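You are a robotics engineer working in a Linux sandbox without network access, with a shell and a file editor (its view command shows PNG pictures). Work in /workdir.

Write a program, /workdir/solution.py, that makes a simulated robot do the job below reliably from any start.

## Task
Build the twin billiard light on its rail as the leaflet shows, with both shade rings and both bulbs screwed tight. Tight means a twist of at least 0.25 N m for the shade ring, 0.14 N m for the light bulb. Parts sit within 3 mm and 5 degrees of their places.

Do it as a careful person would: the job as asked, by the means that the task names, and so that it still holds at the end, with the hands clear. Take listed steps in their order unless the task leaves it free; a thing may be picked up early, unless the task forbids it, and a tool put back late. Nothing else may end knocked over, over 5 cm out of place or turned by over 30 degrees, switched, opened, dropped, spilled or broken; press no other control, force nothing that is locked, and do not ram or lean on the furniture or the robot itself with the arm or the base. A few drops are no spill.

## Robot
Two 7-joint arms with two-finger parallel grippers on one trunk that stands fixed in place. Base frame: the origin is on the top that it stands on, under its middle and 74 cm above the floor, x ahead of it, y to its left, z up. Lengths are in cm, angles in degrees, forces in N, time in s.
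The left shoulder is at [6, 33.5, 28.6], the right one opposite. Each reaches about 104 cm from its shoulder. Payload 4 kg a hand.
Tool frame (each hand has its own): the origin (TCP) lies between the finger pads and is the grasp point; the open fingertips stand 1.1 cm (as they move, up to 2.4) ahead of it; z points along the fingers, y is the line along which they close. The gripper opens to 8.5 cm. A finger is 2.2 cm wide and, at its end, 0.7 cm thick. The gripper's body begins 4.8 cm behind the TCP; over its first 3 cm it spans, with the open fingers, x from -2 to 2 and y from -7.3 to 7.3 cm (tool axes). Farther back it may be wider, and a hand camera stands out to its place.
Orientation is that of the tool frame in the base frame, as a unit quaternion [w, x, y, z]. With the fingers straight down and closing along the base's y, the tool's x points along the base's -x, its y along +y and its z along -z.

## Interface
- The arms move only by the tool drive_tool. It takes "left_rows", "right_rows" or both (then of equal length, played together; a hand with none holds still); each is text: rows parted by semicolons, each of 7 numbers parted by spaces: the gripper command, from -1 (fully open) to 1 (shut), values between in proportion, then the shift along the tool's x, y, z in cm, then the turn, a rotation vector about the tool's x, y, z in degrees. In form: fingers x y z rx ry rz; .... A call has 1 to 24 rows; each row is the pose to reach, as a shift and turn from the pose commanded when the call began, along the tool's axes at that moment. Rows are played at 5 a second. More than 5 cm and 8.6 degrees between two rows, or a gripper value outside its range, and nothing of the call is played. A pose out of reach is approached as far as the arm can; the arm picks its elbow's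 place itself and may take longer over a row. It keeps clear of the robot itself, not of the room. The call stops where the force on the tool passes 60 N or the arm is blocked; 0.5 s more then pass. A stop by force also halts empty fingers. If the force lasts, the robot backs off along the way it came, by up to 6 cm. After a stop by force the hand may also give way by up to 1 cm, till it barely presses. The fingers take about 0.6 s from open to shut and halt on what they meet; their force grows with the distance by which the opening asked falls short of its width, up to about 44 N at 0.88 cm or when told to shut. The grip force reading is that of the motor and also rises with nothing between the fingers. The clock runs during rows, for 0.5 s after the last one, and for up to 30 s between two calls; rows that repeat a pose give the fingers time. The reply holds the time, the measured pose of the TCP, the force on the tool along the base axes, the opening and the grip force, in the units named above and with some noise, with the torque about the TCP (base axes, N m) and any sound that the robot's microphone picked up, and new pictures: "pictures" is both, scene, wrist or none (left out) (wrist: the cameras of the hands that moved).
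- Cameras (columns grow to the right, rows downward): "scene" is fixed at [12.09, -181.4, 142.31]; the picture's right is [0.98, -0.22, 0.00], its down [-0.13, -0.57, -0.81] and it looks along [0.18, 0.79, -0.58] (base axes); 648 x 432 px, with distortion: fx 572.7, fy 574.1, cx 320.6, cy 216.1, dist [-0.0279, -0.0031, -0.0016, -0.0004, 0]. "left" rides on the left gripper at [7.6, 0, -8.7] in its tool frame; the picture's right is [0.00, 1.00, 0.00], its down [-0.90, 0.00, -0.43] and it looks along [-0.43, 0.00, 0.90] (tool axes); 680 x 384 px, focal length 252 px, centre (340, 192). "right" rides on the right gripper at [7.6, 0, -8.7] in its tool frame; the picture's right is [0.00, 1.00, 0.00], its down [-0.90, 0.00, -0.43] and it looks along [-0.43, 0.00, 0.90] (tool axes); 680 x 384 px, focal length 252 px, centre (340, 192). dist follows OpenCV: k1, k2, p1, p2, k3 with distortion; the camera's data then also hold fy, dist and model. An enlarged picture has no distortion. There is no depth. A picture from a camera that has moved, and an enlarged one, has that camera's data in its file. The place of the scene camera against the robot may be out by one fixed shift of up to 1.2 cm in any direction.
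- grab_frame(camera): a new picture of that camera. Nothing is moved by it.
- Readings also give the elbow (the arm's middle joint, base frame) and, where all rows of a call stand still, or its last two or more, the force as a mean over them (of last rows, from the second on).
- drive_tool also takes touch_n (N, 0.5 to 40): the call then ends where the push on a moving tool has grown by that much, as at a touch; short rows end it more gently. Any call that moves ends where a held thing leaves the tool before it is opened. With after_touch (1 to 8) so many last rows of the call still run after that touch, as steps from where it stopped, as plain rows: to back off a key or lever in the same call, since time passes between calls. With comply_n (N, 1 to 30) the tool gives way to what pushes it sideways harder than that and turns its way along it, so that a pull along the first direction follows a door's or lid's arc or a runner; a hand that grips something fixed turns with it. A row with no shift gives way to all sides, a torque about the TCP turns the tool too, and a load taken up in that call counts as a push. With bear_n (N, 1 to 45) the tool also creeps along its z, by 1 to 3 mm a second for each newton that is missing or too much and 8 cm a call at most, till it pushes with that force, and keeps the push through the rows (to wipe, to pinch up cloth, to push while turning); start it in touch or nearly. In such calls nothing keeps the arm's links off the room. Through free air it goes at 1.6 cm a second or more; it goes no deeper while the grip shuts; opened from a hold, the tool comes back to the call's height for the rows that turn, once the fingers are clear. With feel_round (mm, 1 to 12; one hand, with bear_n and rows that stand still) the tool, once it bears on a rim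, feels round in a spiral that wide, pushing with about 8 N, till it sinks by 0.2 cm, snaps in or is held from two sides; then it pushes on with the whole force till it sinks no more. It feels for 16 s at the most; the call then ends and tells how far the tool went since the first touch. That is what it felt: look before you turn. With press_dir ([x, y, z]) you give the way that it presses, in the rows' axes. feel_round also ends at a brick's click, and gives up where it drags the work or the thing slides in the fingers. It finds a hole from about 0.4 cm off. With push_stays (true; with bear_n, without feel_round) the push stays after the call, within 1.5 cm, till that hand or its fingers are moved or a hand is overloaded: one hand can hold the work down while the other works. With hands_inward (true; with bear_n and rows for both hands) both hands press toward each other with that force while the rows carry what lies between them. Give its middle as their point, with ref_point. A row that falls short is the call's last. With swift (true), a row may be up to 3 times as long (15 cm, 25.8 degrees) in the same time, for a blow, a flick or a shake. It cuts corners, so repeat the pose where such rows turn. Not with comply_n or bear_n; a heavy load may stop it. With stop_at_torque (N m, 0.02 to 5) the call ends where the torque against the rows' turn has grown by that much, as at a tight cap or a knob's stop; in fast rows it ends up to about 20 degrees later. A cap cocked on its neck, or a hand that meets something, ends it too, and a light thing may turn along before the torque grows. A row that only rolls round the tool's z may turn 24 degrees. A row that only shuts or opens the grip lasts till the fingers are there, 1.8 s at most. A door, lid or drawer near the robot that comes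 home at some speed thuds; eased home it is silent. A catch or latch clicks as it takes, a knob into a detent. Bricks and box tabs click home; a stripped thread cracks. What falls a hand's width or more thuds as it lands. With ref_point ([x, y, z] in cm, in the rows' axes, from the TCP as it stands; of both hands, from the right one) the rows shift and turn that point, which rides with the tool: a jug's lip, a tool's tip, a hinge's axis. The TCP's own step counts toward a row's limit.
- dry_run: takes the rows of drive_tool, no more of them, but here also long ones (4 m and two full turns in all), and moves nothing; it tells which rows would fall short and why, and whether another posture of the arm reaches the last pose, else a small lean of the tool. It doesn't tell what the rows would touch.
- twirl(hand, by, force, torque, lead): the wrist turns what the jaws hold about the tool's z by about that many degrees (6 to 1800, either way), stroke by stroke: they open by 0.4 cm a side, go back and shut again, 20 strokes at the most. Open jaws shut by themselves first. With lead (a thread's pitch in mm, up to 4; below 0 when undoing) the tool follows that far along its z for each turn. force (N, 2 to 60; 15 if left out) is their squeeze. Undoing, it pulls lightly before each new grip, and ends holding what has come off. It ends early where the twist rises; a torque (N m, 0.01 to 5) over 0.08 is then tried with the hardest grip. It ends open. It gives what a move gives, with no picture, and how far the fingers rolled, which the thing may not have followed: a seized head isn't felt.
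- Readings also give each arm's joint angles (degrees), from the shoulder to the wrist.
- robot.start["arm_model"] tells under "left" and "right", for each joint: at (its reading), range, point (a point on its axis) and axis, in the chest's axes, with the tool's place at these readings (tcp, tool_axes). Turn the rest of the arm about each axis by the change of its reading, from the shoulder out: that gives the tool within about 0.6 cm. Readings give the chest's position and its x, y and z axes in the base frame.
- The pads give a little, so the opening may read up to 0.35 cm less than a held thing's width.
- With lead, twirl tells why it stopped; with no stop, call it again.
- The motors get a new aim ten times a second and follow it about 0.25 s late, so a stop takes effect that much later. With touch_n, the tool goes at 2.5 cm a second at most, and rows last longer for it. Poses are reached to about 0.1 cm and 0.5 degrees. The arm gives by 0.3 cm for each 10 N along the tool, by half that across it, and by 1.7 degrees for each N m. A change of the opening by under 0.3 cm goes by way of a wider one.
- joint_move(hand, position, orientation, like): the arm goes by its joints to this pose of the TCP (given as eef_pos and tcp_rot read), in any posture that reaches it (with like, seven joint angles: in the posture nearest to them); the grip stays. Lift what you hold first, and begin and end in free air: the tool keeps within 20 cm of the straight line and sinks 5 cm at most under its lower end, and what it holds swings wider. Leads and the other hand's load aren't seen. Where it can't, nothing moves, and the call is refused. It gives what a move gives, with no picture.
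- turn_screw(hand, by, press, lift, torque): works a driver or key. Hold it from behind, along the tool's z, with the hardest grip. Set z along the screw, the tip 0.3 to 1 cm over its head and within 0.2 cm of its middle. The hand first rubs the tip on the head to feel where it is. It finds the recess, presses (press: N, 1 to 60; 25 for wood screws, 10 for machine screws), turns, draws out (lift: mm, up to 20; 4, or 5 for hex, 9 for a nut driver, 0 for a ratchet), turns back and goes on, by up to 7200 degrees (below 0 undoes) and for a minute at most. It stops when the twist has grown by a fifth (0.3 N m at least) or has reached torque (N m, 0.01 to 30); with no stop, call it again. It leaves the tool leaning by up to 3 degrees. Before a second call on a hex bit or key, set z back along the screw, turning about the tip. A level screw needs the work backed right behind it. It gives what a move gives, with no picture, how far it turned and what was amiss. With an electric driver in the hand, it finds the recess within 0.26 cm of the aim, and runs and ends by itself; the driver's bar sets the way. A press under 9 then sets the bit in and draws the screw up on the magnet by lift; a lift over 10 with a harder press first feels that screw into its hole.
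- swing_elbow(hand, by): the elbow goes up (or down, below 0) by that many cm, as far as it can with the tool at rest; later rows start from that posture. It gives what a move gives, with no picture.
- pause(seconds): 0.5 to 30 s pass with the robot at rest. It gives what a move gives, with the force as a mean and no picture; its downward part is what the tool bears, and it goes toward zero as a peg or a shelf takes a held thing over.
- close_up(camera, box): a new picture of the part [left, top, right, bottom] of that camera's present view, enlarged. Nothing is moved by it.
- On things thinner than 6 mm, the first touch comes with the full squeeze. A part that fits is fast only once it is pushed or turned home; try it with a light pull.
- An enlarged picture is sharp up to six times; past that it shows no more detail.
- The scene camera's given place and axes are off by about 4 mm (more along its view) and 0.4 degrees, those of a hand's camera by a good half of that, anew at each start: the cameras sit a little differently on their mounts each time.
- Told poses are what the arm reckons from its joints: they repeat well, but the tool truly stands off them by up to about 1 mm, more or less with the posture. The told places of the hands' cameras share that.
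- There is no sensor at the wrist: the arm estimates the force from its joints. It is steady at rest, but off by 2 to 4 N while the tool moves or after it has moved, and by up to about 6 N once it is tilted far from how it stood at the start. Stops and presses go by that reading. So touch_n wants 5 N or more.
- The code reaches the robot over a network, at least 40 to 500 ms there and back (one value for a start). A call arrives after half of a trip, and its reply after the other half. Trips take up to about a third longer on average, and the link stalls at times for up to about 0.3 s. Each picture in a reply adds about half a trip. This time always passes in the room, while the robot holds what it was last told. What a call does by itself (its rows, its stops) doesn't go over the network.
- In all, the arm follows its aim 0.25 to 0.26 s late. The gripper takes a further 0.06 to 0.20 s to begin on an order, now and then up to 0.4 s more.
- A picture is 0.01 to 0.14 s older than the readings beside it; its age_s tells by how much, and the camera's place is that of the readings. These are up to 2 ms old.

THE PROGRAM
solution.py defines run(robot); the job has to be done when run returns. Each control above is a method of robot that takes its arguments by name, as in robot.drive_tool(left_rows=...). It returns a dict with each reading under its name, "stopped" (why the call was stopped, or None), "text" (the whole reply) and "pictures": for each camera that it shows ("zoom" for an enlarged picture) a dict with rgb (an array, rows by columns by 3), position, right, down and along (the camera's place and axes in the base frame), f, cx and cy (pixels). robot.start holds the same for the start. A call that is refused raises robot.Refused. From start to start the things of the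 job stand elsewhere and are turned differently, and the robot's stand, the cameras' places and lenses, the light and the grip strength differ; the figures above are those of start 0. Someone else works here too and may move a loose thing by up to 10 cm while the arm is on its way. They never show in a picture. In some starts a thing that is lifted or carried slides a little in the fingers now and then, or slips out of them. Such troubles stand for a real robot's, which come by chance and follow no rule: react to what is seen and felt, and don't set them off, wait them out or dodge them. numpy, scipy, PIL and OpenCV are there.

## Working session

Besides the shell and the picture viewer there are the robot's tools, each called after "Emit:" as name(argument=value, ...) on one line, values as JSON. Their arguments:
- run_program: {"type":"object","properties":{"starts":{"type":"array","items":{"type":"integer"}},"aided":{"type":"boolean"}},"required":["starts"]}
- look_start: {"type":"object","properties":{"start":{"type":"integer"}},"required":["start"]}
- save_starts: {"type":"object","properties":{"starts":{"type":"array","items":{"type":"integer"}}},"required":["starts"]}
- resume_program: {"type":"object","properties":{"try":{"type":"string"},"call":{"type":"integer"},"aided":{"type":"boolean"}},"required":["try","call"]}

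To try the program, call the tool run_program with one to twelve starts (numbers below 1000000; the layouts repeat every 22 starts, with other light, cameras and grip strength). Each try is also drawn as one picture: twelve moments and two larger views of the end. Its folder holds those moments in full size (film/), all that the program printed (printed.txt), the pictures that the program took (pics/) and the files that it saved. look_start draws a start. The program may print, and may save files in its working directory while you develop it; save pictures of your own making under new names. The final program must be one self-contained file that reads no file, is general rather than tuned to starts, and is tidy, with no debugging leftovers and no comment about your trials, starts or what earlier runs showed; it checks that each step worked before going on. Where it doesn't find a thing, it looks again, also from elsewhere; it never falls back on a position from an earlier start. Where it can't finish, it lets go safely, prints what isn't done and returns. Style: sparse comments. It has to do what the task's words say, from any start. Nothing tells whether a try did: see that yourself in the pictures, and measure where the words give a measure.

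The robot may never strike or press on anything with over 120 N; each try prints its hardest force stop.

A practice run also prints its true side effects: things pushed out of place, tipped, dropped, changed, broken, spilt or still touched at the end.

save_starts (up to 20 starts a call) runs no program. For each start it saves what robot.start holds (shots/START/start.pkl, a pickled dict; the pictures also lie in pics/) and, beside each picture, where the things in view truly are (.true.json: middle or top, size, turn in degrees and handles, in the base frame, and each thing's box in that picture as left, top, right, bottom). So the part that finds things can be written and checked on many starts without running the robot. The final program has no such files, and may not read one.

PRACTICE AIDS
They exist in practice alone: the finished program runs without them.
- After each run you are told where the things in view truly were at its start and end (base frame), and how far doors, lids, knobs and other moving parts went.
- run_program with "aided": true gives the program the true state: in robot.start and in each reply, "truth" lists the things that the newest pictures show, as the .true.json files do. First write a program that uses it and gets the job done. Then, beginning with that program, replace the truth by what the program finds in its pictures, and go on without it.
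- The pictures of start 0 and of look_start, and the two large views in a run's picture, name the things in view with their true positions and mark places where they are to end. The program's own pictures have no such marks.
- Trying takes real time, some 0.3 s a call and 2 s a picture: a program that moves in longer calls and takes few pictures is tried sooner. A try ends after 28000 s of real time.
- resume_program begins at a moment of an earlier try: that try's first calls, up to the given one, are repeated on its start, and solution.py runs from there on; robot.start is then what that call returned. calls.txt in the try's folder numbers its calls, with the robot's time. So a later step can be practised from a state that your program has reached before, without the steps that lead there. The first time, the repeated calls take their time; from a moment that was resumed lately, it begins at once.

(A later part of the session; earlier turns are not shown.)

```bash
cd /workdir && wc -l src/*.py
```

```text
  222 src/a_geo.py
  242 src/c_view.py
   33 src/cheat.py
  262 src/d_arm.py
  673 src/e_job.py
   79 src/spy.py
 1511 total
```

```bash
cd /workdir && cat src/a_geo.py
```

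```text
"""Builds the twin billiard light: collars, gaskets, shades, washers, rings, bulbs."""
from collections import Counter, namedtuple
from contextlib import suppress
from dataclasses import dataclass, field
from functools import cached_property
from itertools import combinations, compress, product

import cv2
import numpy as np
from numpy.linalg import norm
from scipy.optimize import least_squares
from scipy.spatial.transform import Rotation

UP = np.array([0.0, 0.0, 1.0])
FLAT = np.array([1.0, 1.0, 0.0])
BOARD_TOP, RAIL_TOP, SOCKET_TOP = 1.7, 4.7, 10.7
SOCKET_SPACING = 25.0
SHADE_FLOOR = 5.5
GLOBE_HEIGHT = 5.55
WRIST_LENGTH = 31.0
GRID = 0.5
GOOD_MATCH = 0.55
PATIENCE = 14

# stock and seat: height of the underside as laid out and when fitted
Shape = namedtuple("Shape", "radius bore height stock seat")
SHAPES = {
    "collar": Shape(2.9, 2.17, 3.8, 1.7, 4.7),
    "gasket": Shape(2.9, 2.05, 0.5, 4.1, 8.5),
    "shade": Shape(10.1, 2.1, 6.0, 1.7, 9.0),
    "washer": Shape(2.9, 2.05, 0.3, 4.1, 9.2),
    "ring": Shape(2.7, 2.08, 1.4, 1.7, 9.5),
    "bulb": Shape(2.27, 0.0, 7.8, 2.1, 8.3),
    "socket": Shape(2.0, 1.36, 6.0, 4.7, 4.7),
    "holder": Shape(2.4, 0.0, 2.6, 1.7, 1.7),
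}
ORDER = ("collar", "gasket", "shade", "washer", "ring", "bulb")
REVERSIBLE = ("collar", "gasket", "washer", "ring")
Thread = namedtuple("Thread", "start lead torque")
THREADS = {"ring": Thread(10.5, 2.5, 0.42), "bulb": Thread(9.35, 3.6, 0.28)}
# Height that a part's underside is lowered to, and under which it may be let go.
INSERTION = {"collar": (4.6, 9.5), "gasket": (10.55, 11.1), "shade": (8.9, 10.2), "washer": (9.9, 10.45),
             "ring": (10.3, 10.8), "bulb": (9.1, 9.9)}
# Rounds of overviews: arm, bearing and distance from its shoulder, lean.
SURVEYS = ([(1, -10, 72, 20), (1, -30, 55, 20), (0, 0, 33, 0), (0, 25, 55, 20), (0, 45, 45, 10)],
           [(0, -15, 55, 20), (0, 30, 72, 20), (1, -45, 45, 10), (1, -25, 65, 10), (1, 10, 55, 20)],
           [(1, -15, 45, 25), (1, -45, 65, 20), (0, 15, 40, 10), (0, 50, 60, 20), (0, 5, 65, 20)])
# Yaw, lean and the socket's place in the tool frame.
CALIBRATION_POSES = ((0, 20, (2, 6, 14)), (-45, 0, (3, -6, 14)), (-90, 0, (0, 0, 5)), (0, 20, (0, 0, 5)),
                     (45, 0, (5, 4, 5)), (90, 0, (0, 0, 5)), (90, 0, (0, 0, 14)))


@dataclass(eq=False)
class Thing:
    kind: str
    foot: np.ndarray
    axis: np.ndarray = field(default_factory=UP.copy)

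    @property
    def shape(self):
        return SHAPES[self.kind]

    @property
    def middle(self):
        return self.at(GLOBE_HEIGHT if self.kind == "bulb" else self.shape.height / 2)

    def at(self, height):
        return self.foot + height * self.axis

    def circle(self, radius, height, count):
        a = unit(np.cross(self.axis, [0.6, 0.8, 0.0]))
        t = np.linspace(0, 2 * np.pi, count, endpoint=False)[:, None]
        return self.at(height) + radius * (np.cos(t) * a + np.sin(t) * np.cross(self.axis, a))

    def hoops(self, margin=0.0):
        radius, height = self.shape.radius, self.shape.height
        profile = {"shade": [(2.1, 0), (SHADE_FLOOR, 0), (7.8, 3), (radius, height)],
                   "bulb": [(1.3, 0.25), (1.45, 2.4), (radius, GLOBE_HEIGHT), (1.8, 6.9), (0.7, 7.7)]}
        return np.array([self.circle(r + margin, h, 32 if radius > 5 else 16)
                         for r, h in profile.get(self.kind, [(radius, 0), (radius, height)])])

    def outline(self, margin=0.0):
        return self.hoops(margin).reshape(-1, 3)

    def facing(self, side):
        """The same thing with its axis toward that side, where either end may be the top."""
        if self.kind in REVERSIBLE and self.axis @ side < 0:
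            return Thing(self.kind, self.at(self.shape.height), -self.axis)
        return self

    def move_to(self, other, side=UP):
        other = other.facing(side)
        self.foot, self.axis = other.foot, other.axis

    def distance(self, points):
        h = (points - self.foot) @ self.axis
        r = np.sqrt(np.maximum(((points - self.foot) ** 2).sum(-1) - h ** 2, 0))
        radius, height = self.shape.radius, self.shape.height
        if self.kind == "shade":
            # The wall counts as thick, so that no path slips through it between two samples.
            inward, upward = unit([height, radius - SHADE_FLOOR])
            over = np.minimum(h, upward * h - inward * (r - SHADE_FLOOR))
            return np.maximum.reduce([over - 0.2, -over - 1.6, r - radius, h - height])
        if self.kind == "bulb":
            return np.minimum(np.hypot(r, h - GLOBE_HEIGHT) - radius, np.maximum.reduce([r - 1.4, h - 4, -h]))
        return np.maximum.reduce([r - radius, h - height, -h])


class Trouble(Exception):
    """A step went wrong and may be tried anew."""


class Lost(Exception):
    """The job can't be finished."""


def unit(v):
    v = np.asarray(v, float)
    return v / np.maximum(norm(v, axis=-1, keepdims=True), 1e-12)


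def from_rotvec(v):
    return Rotation.from_rotvec(v, degrees=True).as_matrix()


def rotvec(R):
    return Rotation.from_matrix(R).as_rotvec(degrees=True)


def turn(axis, degrees):
    return from_rotvec(unit(axis) * degrees)


def tilt(axis):
    return float(np.degrees(np.arccos(np.clip(axis[2], -1, 1))))


def righting(axis):
    return turn(np.cross(axis, UP), tilt(axis))


def apart(a, b):
    return float(norm((a - b) * FLAT))


def heading(degrees):
    return np.array([np.cos(np.radians(degrees)), np.sin(np.radians(degrees)), 0.0])


def bearing(v):
    return float(np.degrees(np.arctan2(v[1], v[0])))


def level(p, z):
    return np.array([p[0], p[1], z])


def grid(centre, radius):
    steps = np.arange(-radius, radius + GRID, GRID)
    return np.stack([*np.meshgrid(steps, steps, indexing="ij"), np.zeros((len(steps),) * 2)], -1) + centre * FLAT


def standing_poses(thing, radius):
    """Feet and axes of a thing that has been slid by up to `radius`."""
    feet = grid(thing.foot, radius).reshape(-1, 3) + thing.foot[2] * UP
    return feet, thing.axis + 0 * feet


def tool_axes(yaw, lean=0.0):
    """Fingers down, camera on the side `yaw`; `lean` swings the fingertips to that side."""
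    x = heading(yaw)
    return np.column_stack([x, np.cross(-UP, x), -UP]) @ turn([0, 1, 0], lean)


class Kinematics:
    def __init__(self, start, side):
        model = start["arm_model"][side]
        origin, axes = np.array(start["chest position"]), np.array(start["chest axes"])
        self.at = np.array(model["at"])
        self.low, self.high = np.array(model["range"]).T
        self.points = origin + np.array(model["point"]) @ axes
        self.axes = np.array(model["axis"]) @ axes
        self.tcp = origin + np.array(model["tcp"]) @ axes
        self.tool = (np.array(model["tool_axes"]) @ axes).T
        self.shoulder = self.points[1]
        self.roll_sense = np.sign(self.axes[6] @ self.tool[:, 2])

    def forward(self, q):
        R, t, points, axes = np.eye(3), np.zeros(3), [], []
        for point, axis, step in zip(self.points, self.axes, from_rotvec(self.axes * (q - self.at)[:, None])):
            points.append(R @ point + t)
            axes.append(R @ axis)
            t = t + R @ (point - step @ point)
            R = R @ step
        return R @ self.tcp + t, R @ self.tool, np.array(points), np.array(axes)

    def solve(self, p, R):
        """Joint angles with the elbow on top, or None out of reach."""
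        wrist = p - WRIST_LENGTH * R[:, 2] - self.shoulder
        q = np.array([bearing(wrist) * np.sign(self.axes[0, 2]), 30, 0, 80, 0, 70, 0.0])
        free = [0, 1, 3, 4, 5, 6]
        for _ in range(30):
            tcp, tool, points, axes = self.forward(q)
            miss = np.r_[p - tcp, 30 * np.radians(rotvec(R @ tool.T))]
            if norm(miss) < 0.02:
                q = (q + 180) % 360 - 180
                return q if np.all((q > self.low + 1) & (q < self.high - 1)) else None
            J = np.hstack([np.cross(axes, tcp - points), 30 * axes]).T[:, free]
            step = np.degrees(np.linalg.solve(J.T @ J + 0.5 * np.eye(6), J.T @ miss))
            q[free] += step * min(1.0, 25 / np.abs(step).max())
            q[3] = max(q[3], 3.0)
        return None

    def strain(self, p, R):
        """Cost of a pose: a low elbow, a folded or stretched arm, a wound wrist and the other shoulder count."""
        q = self.solve(p, R)
        if q is None:
            return np.inf
        across = apart(p - WRIST_LENGTH * R[:, 2], self.shoulder * [1, -1, 1])
        excess = np.array([(q[1] - 58) / 5, (q[3] - 138) / 4, (35 - q[3]) / 8, (abs(q[5]) - 100) / 6,
                           (20 - abs(q[5])) / 8, (abs(q[4]) - 90) / 20, (abs(q[6]) - 100) / 25, (22 - across) / 2.5])
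        return float(np.sum(np.maximum(excess, 0) ** 2) + abs(q[6]) / 150)
```

```bash
cd /workdir && sed -n 1,420p src/e_job.py
```

```text
# relay: the part can't go on the socket in this grip and is first laid on the board
Grasp = namedtuple("Grasp", "p R entry width relay cost")
Pinch = namedtuple("Pinch", "height depth offset width relay cost")
PINCHES = {
    "collar": [Pinch(3.0, 1.3, 0, 5.8, False, 0), Pinch(1.9, 0.9, 0, 5.8, False, 1)],
    "gasket": [Pinch(0.45, 0.4, side, 1.1, False, 0) for side in (-2.4, 2.4)]
              + [Pinch(0.25, 0.8, side, 1.1, True, 0) for side in (-2.4, 2.4)]
              + [Pinch(0.25, 2.3, 0, 5.8, True, 8), Pinch(0.25, 0.7, 0, 5.8, True, 25)],
    "washer": [Pinch(0.15, 0.6, 0, 5.8, False, 0)] + [Pinch(0.15, 0.7, side, 1.1, True, 0) for side in (-2.35, 2.35)],
    "ring": [Pinch(1.1, 0.85, 0, 5.4, False, 0), Pinch(1.2, 0.5, 0, 5.4, False, 3)]
            + [Pinch(1.1, 0.8, side, 0.9, True, 3) for side in (-2.25, 2.25)],
    "bulb": [Pinch(GLOBE_HEIGHT, 1.7, 0, 4.5, False, 0), Pinch(GLOBE_HEIGHT, 0.8, 0, 4.5, False, 3),
             Pinch(GLOBE_HEIGHT, 0.15, 0, 4.5, True, 2)],
}
FLAT_WASHER_PINCH = Pinch(0.28, 0.25, 0, 5.8, False, 3)
SPINS = [turn(UP, yaw) for yaw in range(0, 360, 15)]


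def opening_for(width):
    return 3.0 if width < 0.5 else width + 1.1


def pinch_pose(pinch, yaw, lean):
    """Pose at which the pads meet an upright part at the origin, their lowest corner `depth` under the contact."""
    R, side = tool_axes(yaw, lean), (1 if lean >= 0 else -1)
    slope = np.tan(np.radians(max(abs(lean), 0.01)))
    ahead = (min(pinch.depth / slope, 2.2 * np.hypot(1, slope) - pinch.depth * slope) - pinch.depth * slope) / 2
    corner = (pinch.height - pinch.depth) * UP + pinch.offset * R[:, 1] - side * ahead * heading(yaw)
    return corner - R @ [-1.1 * side, 0, finger_reach(pinch.width)], R


def grasps(part):
    frames = [(part.foot, righting(part.axis).T)]
    if part.kind == "shade":
        for yaw, side in product(range(0, 360, 10), (90, -90)):
            foot, Q = frames[0]
            R = Q @ turn(heading(yaw + 90), 37.5) @ tool_axes(yaw + side)
            yield Grasp(foot + Q @ level(9.0 * heading(yaw), 4.75), R, -4.5 * R[:, 2], 0.27, False, 0.0)
        return
    if tilt(part.axis) > 55 and part.kind in REVERSIBLE:
        frames.append((part.at(part.shape.height), righting(-part.axis).T))
    if tilt(part.axis) > 30 and part.kind == "bulb":
        frames += [(part.middle - GLOBE_HEIGHT * Q[:, 2], Q) for Q in (turn(part.axis * FLAT, a) for a in (0, -18, 18))]
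    stances = [(lean, 0) for lean in range(-45, 61, 5)] + [(0, -0.9), (0, 0.9)]
    pinches = PINCHES[part.kind] + [FLAT_WASHER_PINCH] * (part.kind == "washer" and tilt(part.axis) < 10)
    for pinch, (lean, slide) in product(pinches, stances):
        p0, R0 = pinch_pose(pinch, bearing(part.axis), lean)
        for (foot, Q), spin in product(frames, SPINS):
            R = Q @ spin @ R0
            slant = tilt(-R[:, 2])
            if slant < 62 and abs(R[:, 1] @ part.axis) < 0.45:
                p = foot + Q @ spin @ p0 + slide * R[:, 0]
                cost = pinch.cost + abs(lean) / (25 * np.clip(pinch.depth, 0.3, 0.8)) + slant / 20 + 2 * abs(slide)
                yield Grasp(p, R, -3 * R[:, 2], pinch.width, pinch.relay, cost)
                if slant > 25 and not pinch.offset:
                    yield Grasp(p, R, 3 * UP - 8 * unit(R[:, 2] * FLAT), pinch.width, pinch.relay, cost + 2)


def likeness(grasp, other):
    near = norm(grasp.p - other.p) < 1.5 and np.sum(grasp.R * other.R) > 2.85
    return (grasp.width == other.width) * (1.0 if near else 0.4)


def arch(heights):
    """The lowest path without dips that stays over these heights."""
    top = np.array(heights)
    for i, j in combinations(range(len(top)), 2):
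        top[i:j + 1] = np.maximum(top[i:j + 1], np.linspace(top[i], top[j], j - i + 1))
    return top


class Hold:
    """A part in a hand."""

    def __init__(self, arm, part, grasp):
        self.arm, self.part, self.grasp = arm, part, grasp
        part.move_to(part, -arm.R[:, 2])
        self.fix()

    def fix(self):
        self.foot, self.axis = (self.part.foot - self.arm.p) @ self.arm.R, self.part.axis @ self.arm.R

    def follow(self):
        self.part.foot, self.part.axis = self.arm.p + self.arm.R @ self.foot, self.arm.R @ self.axis
        return self.part

    def is_firm(self):
        squashed = self.part.kind == "gasket" and self.grasp.width > 3
        least = (0.3 if squashed or self.grasp.width < 2 else 0.85) * self.grasp.width
        return self.arm.gap > max(least, 1.04 * self.arm.opening)


class Job:
    def __init__(self, robot):
        self.robot = robot
        self.arms = [Arm(robot, side) for side in ("right", "left")]
        self.bench = None
        self.hold = None
        self.astray, self.offered, self.tried, self.nudges = set(), set(), [], 0
        self.todo = [(Thing(kind, np.zeros(3)), None) for kind in ORDER for _ in range(2)]

    # Moving about

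    def fitter(self, socket):
        return self.arms[self.bench.sockets.index(socket)]

    def park(self):
        self.travel(*self.arm.rest_pose())

    def use(self, arm):
        if arm is not self.arm:
            self.park()
            self.arm = arm
        return arm

    def travel(self, p, R):
        """Takes the working hand to a pose in an arch that clears everything and stays within reach."""
        arm, routes = self.arm, []
        if self.bench:
            self.duck_out()
        for bow in (0, 0.5, 1):
            way, axes = arm.route(p, R, bow)
            if self.bench:
                way[:, 2] = arch([self.clear_height(at, there, 0.2 + min(i, len(way) - 1 - i, 2))
                                  for i, (at, there) in enumerate(zip(way, axes))])
            poses = list(zip(way, axes))
            routes.append((max([arm.kin.strain(*pose) for pose in poses[2:-2:3]], default=0), poses))
            if routes[-1][0] < 3:
                break
        arm.move(*min(routes, key=lambda route: route[0])[1], (p, R), step=2.8 if self.hold else 4.2)
        arm.raise_elbow()

    def room(self, places, R):
        """How near the working hand and its load come to anything at each of these places."""
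        arm = self.arm
        body, without = hand_points(max(arm.gap, arm.opening)), []
        if self.hold:
            body, without = np.vstack([body, (self.hold.follow().outline() - arm.p) @ arm.R]), [self.hold.part]
        return self.bench.distance(places[:, None] + body @ R.T, without).min(1)

    def clear_height(self, p, R, margin):
        rises = np.arange(0, 26, 0.5)
        return p[2] + np.max(rises[self.room(p + np.outer(rises, UP), R) < margin] + 0.5, initial=0)

    def duck_out(self):
        """Draws the hand sideways from under a shade, to where it is free to rise."""
        arm = self.arm
        enough = min(self.room(arm.p[None], arm.R)[0] - 0.3, 0.7)
        for length, yaw in product(range(0, 15, 2), range(0, 360, 30)):
            out = arm.p + length * heading(yaw)
            way = np.vstack([np.linspace(arm.p, out, length + 1), out + np.outer(range(14), UP)])
            if (length or not yaw) and self.room(way, arm.R).min() > enough:
                return length and arm.touch(out, arm.R, step=1.0)

    def hover_over(self, socket, top):
        self.travel(level(socket.foot, top + 4.5), tool_axes(self.arm.outward(socket.foot)))

    # Choosing poses

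    def crowding(self, p, R, opening, entry, without):
        """Cost of how near things are to the hand at a pose and on its way out."""
        way = [entry * s for s in np.arange(0, 1, 1.3 / norm(entry))] + [entry + z * UP for z in np.arange(0, 12, 1.5)]
        return self.bench.crowding(p + hand_points(opening) @ R.T + np.array(way)[:, None], without).max()

    def placing(self, arm, part, grasp, target, without):
        """Cost and rotation of the best way to bring a part so held upright to a place."""
        best, held = (np.inf, None), part.facing(-grasp.R[:, 2])
        for angle in sorted(range(-180, 180, 15), key=abs):
            T = turn(UP, angle) @ righting(held.axis)
            p, R, cost = target + T @ (grasp.p - held.foot), T @ grasp.R, abs(angle) / 300
            if cost < best[0] and arm.may_face(p, R) and R[2, 0] > -0.7:
                cost += self.crowding(p, R, opening_for(grasp.width), -3 * R[:, 2], [part] + without)
                if cost < min(best[0], 50) and (cost := cost + arm.kin.strain(p, R)) < best[0]:
                    best = (cost, T)
        return best

    def seating(self, arm, part, grasp, socket):
        stack = [t for t in self.bench.stack(socket) if t.kind != "shade"]
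        return self.placing(arm, part, grasp, level(socket.foot, part.shape.seat + 1), stack + [socket])

    def choose(self, part, socket):
        """The arm and grasp that suit both the part as it lies and its socket."""
        options, best = list(grasps(part)), (90.0, None, None)
        bodies = {width: hand_points(opening_for(width)) for width in {g.width for g in options}}
        crowded = self.bench.crowding(np.array([g.p + bodies[g.width] @ g.R.T for g in options]), [part])
        pads = np.array([[g.p + g.R @ [0, s * g.width, finger_reach(g.width)] for s in (-0.5, 0.5)] for g in options])
        crowded += 30 * (self.bench.distance(pads, [part] + [t for t in self.bench.parts if t.kind == "shade"]).min(1) < 0.1)
        costs = np.array([g.cost + 10 * g.relay + 7 * sum(likeness(g, old) for old in self.tried[-4:]) for g in options])
        for i in np.argsort(costs + crowded):
            if costs[i] + crowded[i] >= best[0]:
                break
            grasp = options[i]
            cost = costs[i] + self.crowding(grasp.p, grasp.R, opening_for(grasp.width), grasp.entry, [part])
            for arm in self.arms:
                total = cost + (0 if arm is self.fitter(socket) else 6)
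                if total >= best[0] or not arm.may_face(grasp.p, grasp.R):
                    continue
                total += max(arm.kin.strain(grasp.p + s * (grasp.entry + 7 * UP), grasp.R) for s in (0, 1))
                if total >= best[0]:
                    continue
                onward = 0 if grasp.relay else self.seating(arm, part, grasp, socket)[0]
                if total + min(onward, 15) < best[0]:
                    best = (total + min(onward, 15), arm, grasp._replace(relay=grasp.relay or onward > 15))
        if best[1] is None:
            raise Trouble(f"the {part.kind} lies where no hand can take it")
        LOG("choose", part.kind, best[1].side, round(best[0], 1), best[2].p, "yaw", round(bearing(best[2].R[:, 0])), "z", best[2].R[:, 2], best[2].width, best[2].relay, best[1].kin.solve(best[2].p, best[2].R).round())
        self.tried.append(best[2])
        return best[1:]

    def vantages(self, thing, count):
        """Poses from which the working hand sees a thing from well different sides."""
        arm, options = self.arm, []
        for yaw, lean in product(range(-90, 91, 30), (-35, -20, 10, 30, 50, 65)):
            R = tool_axes(arm.outward(thing.middle) + yaw, lean)
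            p = thing.middle - R @ [2, 0, 20]
            if self.crowding(p, R, 1.0, UP, []) < 1 and arm.kin.strain(p, R) < 1:
                options.append((p, R, p + R @ arm.lens["position"]))
        options = [option for option in options if not self.bench.hides(thing, option[2])] or options
        sights = np.array([unit(thing.middle - eye) for _, _, eye in options]).reshape(-1, 3)
        chosen = []
        while len(chosen) < min(count, len(options)):
            chosen.append(((sights @ sights[chosen].T).max(1, initial=0.6) + 0.3 * sights[:, 2]).argmin())
        return [options[i][:2] for i in chosen]

    # Looking

    def survey(self):
        """Finds the sockets and both of each part, from more places if need be."""
        views, found = [], {}
        for stations in SURVEYS:
            for index, yaw, reach, lean in stations:
                arm = self.use(self.arms[index])
                self.travel(level(arm.kin.shoulder + reach * heading(yaw), 33), tool_axes(yaw, lean))
                views.append(arm.look())
            for kind in [k for k in ("socket",) + ORDER if k not in found]:
                results = detect(kind, *standing_poses(Thing(kind, np.array([55, 0, SHAPES[kind].stock])), 55), views, 6)
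                LOG("survey", kind, [(t.foot[:2].round(1).tolist(), round(s, 2)) for t, s in results[:4]])
                taken = [t for pair in found.values() for t in pair]
                results = [(t, s) for t, s in results if s > 0.35 and all(apart(t.foot, o.foot) > 4 for o in taken)]
                pairs = [(s + z, a, b) for (a, s), (b, z) in combinations(results, 2) if apart(a.foot, b.foot) > 4
                         and (kind != "socket" or abs(apart(a.foot, b.foot) - SOCKET_SPACING) < 2)]
                if pairs:
                    found[kind] = sorted(max(pairs, key=lambda p: p[0])[1:], key=lambda t: t.foot[1])
            if len(found) > len(ORDER):
                return Bench(found.pop("socket"), [t for kind in ORDER for t in found[kind]])
        raise Trouble("not found: " + ", ".join(k for k in ("socket",) + ORDER if k not in found))

    def calibrate(self, socket):
        arm, sightings = self.use(self.fitter(socket)), []
        for yaw, lean, offset in CALIBRATION_POSES:
            mouth = level(socket.foot, SOCKET_TOP)
            R = tool_axes(arm.outward(mouth) + yaw, lean)
            if arm.kin.strain(mouth - R @ offset, R) + self.crowding(mouth - R @ offset, R, 8.5, UP, []) < 8:
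                self.travel(mouth - R @ offset, R)
                view = arm.look(socket.hoops(1.7)[-1])
                found, score = refine(socket, [view], 1.2, 0.8)
                if score > GOOD_MATCH:
                    sightings.append((view, found.at(socket.shape.height)))
        if len(sightings) < 3:
            raise Trouble("a socket doesn't show from near by")
        socket.foot = level(arm.calibrate(sightings), RAIL_TOP)

    def confirm(self, part, shift):
        """Measures a resting part near where it is thought to be; false if it should show there and doesn't."""
        view = self.arm.look(part.outline(shift + 0.8)).block(self.bench.others(part))
        askew = tilt(part.axis) > 0.01
        found, score = refine(part, [view], shift, 0.3 if askew else 0.1, 3 * askew)
        LOG("confirm", part.kind, found.middle - part.middle, round(score, 2), view.share(part), ERR(found))
        if score > GOOD_MATCH:
            part.move_to(found)
        return score > GOOD_MATCH or view.share(part) < 0.4

    def glance(self, things):
        """Follows standing things that have been slid aside."""
        view = self.arm.look() if things else None
        for thing in [t for t in things if match(t, [view], 0.3) < 0.5]:
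            for found, score in detect(thing.kind, *standing_poses(thing, 12), [view], 3):
                if score > 0.62 and self.bench.has_room_for(found, thing):
                    LOG("glance", thing.kind, thing.foot, found.foot, round(score, 2), ERR(found))
                    thing.move_to(found)
                    break

    def look_round(self, thing, part, count, points=None):
        """Views of where a part may be, from several sides."""
        arm = self.use(self.fitter(min(self.bench.sockets, key=lambda s: apart(s.foot, thing.middle))))
        arm.opening, views = 0.8, []
        for pose in self.vantages(thing, count):
            with suppress(Trouble):
                self.travel(*pose)
            views.append(arm.look(points).block(self.bench.others(part)))
        return views or [arm.look(points)]

    def look_closer(self, rough, part):
        views = self.look_round(rough, part, 3, rough.outline(4.0 if part.kind == "bulb" else 1.5))
        rivals = detect(part.kind, *self.bench.resting_poses(part, rough.middle, 1.2), views, 2, 0.8, 12)
        results = [refine(t, views, 0.6, 0.6, 15) for t in [rough] + [t for t, _ in rivals]]
        return max(results, key=lambda result: result[1] * self.bench.has_room_for(result[0], part))

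    def follow_sockets(self, views):
        for socket in self.bench.sockets:
            for found, score in detect("socket", *standing_poses(socket, 5), views, 1):
                if score > GOOD_MATCH and apart(found.foot, socket.foot) > 0.4:
                    LOG("socket moved", found.foot - socket.foot, round(score, 2))
                    self.bench.shift_socket(socket, found)

    def search(self, part):
        """Looks for a part in any pose, first where it was last and then all along the board."""
        middle, along, across = self.bench.rail()
        places = sorted((middle + u * along + v * across for u in (-36, -12, 12, 36) for v in (14, -4)),
                        key=lambda place: apart(place, part.foot))
        for place in [part.middle * FLAT] + 2 * places:
            views = self.look_round(Thing(part.kind, place + 5 * UP), part, 4)
            NOTE("search", self.arm, part, None, count=len(views), place=place)
            self.follow_sockets(views)
            results = detect(part.kind, *self.bench.resting_poses(part, place, 20), views, 10, 0.8, 12)
            LOG("search", part.kind, place, [(t.middle.round(1).tolist(), round(tilt(t.axis)), round(s, 2)) for t, s in results[:3]], ERR(part))
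            for rough in [t for t, score in results if score > 0.38 and self.bench.has_room_for(t, part)][:2]:
                found, score = self.look_closer(rough, part)
                LOG("closer", found.middle, found.axis, round(score, 2), ERR(found))
                if score > GOOD_MATCH + 0.03 and self.bench.has_room_for(found, part):
                    part.move_to(found)
                    return self.bench.level_off(part)
        raise Lost(f"the {part.kind} is nowhere to be seen")

    def sight_socket(self, socket):
        found, score = refine(socket, [self.arm.look(socket.hoops(2.0)[-1])], 0.7)
        if score < GOOD_MATCH:
            for rough, _ in detect("socket", *standing_poses(socket, 12), [self.arm.look()], 3)[:1]:
                found, score = refine(rough, [self.arm.look(rough.hoops(2.0)[-1])], 0.7)
        LOG("socket", found.foot - socket.foot, round(score, 2))
        if score > GOOD_MATCH:
            self.bench.shift_socket(socket, found)
        return score > GOOD_MATCH

    def check_shade(self, socket):
        """A shade lies loose till its ring is on; one that has come off is fitted anew."""
        loose = [t for t in self.bench.stack(socket) if t.foot[2] > SHAPES["shade"].seat - 0.2 and t.kind != "gasket"]
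        if loose and loose[0].kind == "shade" and loose[-1].kind not in THREADS:
            score = match(loose[0], [self.arm.look()], 0.3)
            LOG("shade check", round(score, 2))
            if score < 0.35:
                self.todo[:0] = [(t, socket) for t in loose]
                self.astray.update(loose)
                raise Trouble("a shade has come off")

    def sight_held(self):
        """Measures how the part sits in the fingers; returns how far that is from what was thought."""
        part = self.hold.follow()
        if not self.hold.is_firm():
            raise Trouble(f"the {part.kind} has left the fingers")
        view, before = self.arm.look(part.outline(1.5)), part.foot
        if view.share(part) > 2 * view.block(self.bench.others(part)).share(part):
            return 0.0
        found, score = refine(part, [view], 0.5, 0.5, {"shade": 4, "collar": 2, "ring": 2}.get(part.kind, 0))
        slid, slid_score = refine(part, [view], 1.2, 1.2, 0 if part.kind == "bulb" and tilt(part.axis) < 45 else 20)
        LOG("held", part.kind, found.foot - before, round(score, 2), round(tilt(found.axis), 1), "slid", slid.foot - before, round(slid_score, 2), round(tilt(slid.axis), 1), round(advantage(slid, found, [view]), 3), ERR(found))
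        if slid_score > score and advantage(slid, found, [view]) > 0.03:
            found, score = slid, slid_score
        if score < GOOD_MATCH:
            raise Trouble(f"the {part.kind} doesn't show in the fingers")
        part.foot, part.axis = found.foot, found.axis
        self.hold.fix()
        return norm(part.foot - before)

    def inspect(self, part, socket, height):
        """Measures a part on its socket, where its underside should be at `height`."""
        arm = self.arm
        top = height + part.shape.height if part.kind in THREADS else SOCKET_TOP
        arm.opening = max(arm.opening, 3.0 if part.kind == "shade" else 6.5)
        self.hover_over(socket, top)
        if part.kind != "bulb":
            self.sight_socket(socket)
        expected = Thing(part.kind, level(socket.foot, height))
        view = arm.look(expected.outline(2.0))
        if part.kind not in THREADS:
            view.hide(socket.circle(2.05, socket.shape.height - 0.1, 24))
        found, score = refine(expected, [view], 0.3, 0.4, 3 if part.kind in ("shade", "ring") else 0)
        expected.foot = level(socket.foot, max(height, SOCKET_TOP - 1))
        askew, askew_score = refine(expected, [view], 1.0, 1.5, 20)
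        LOG("inspect", part.kind, found.foot - level(socket.foot, height), round(score, 2), "askew", askew.foot - level(socket.foot, height), round(tilt(askew.axis)), round(askew_score, 2), round(advantage(askew, found, [view]), 3), ERR(found))
        if advantage(askew, found, [view]) > 0.05:
            found, score = askew, askew_score
        if score < GOOD_MATCH - 0.05:
            raise Trouble(f"the {part.kind} doesn't show on its socket")
        if part.kind == "bulb":
            # The cap is hidden in the socket, so the globe tells the lean.
            axis = unit(found.middle - level(socket.foot, SOCKET_TOP - 1))
            found = Thing("bulb", found.middle - GLOBE_HEIGHT * axis, axis)
        part.move_to(found)

    # Handling

    def reach_for(self, part, socket):
        """Brings open fingers round the part, wherever it is by now."""
        for _ in range(5):
            arm, grasp = self.choose(part, socket)
            self.use(arm)
            planned, R = part.middle, grasp.R
            arm.opening = opening_for(grasp.width)
            above = grasp.p + grasp.entry
            self.travel(level(above, max(above[2] + 2, 13)), R)
            self.glance([t for t, _ in self.todo if t is not part and t.kind == "shade" and apart(t.foot, planned) < 25])
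            if not self.confirm(part, 1.0):
                self.glance([part])
            for shift, back in ((0.8, grasp.entry), (0.5, 0 * UP)):
                if norm(part.middle - planned) > 1.5:
                    break
                p, aimed = grasp.p + part.middle - planned, part.middle
                arm.touch(p + back, R, step=1.0)
                if not self.confirm(part, shift):
                    arm.move((p + grasp.entry, R), step=1.5)
                    raise Trouble(f"the {part.kind} isn't where it was")
            else:
                if norm(arm.p - p) < 0.35 and norm(part.middle - aimed) < 0.3:
                    return grasp._replace(p=p + part.middle - aimed)
                arm.move((p + grasp.entry, R), step=1.5)
        raise Trouble(f"the fingers don't get round the {part.kind}")
```

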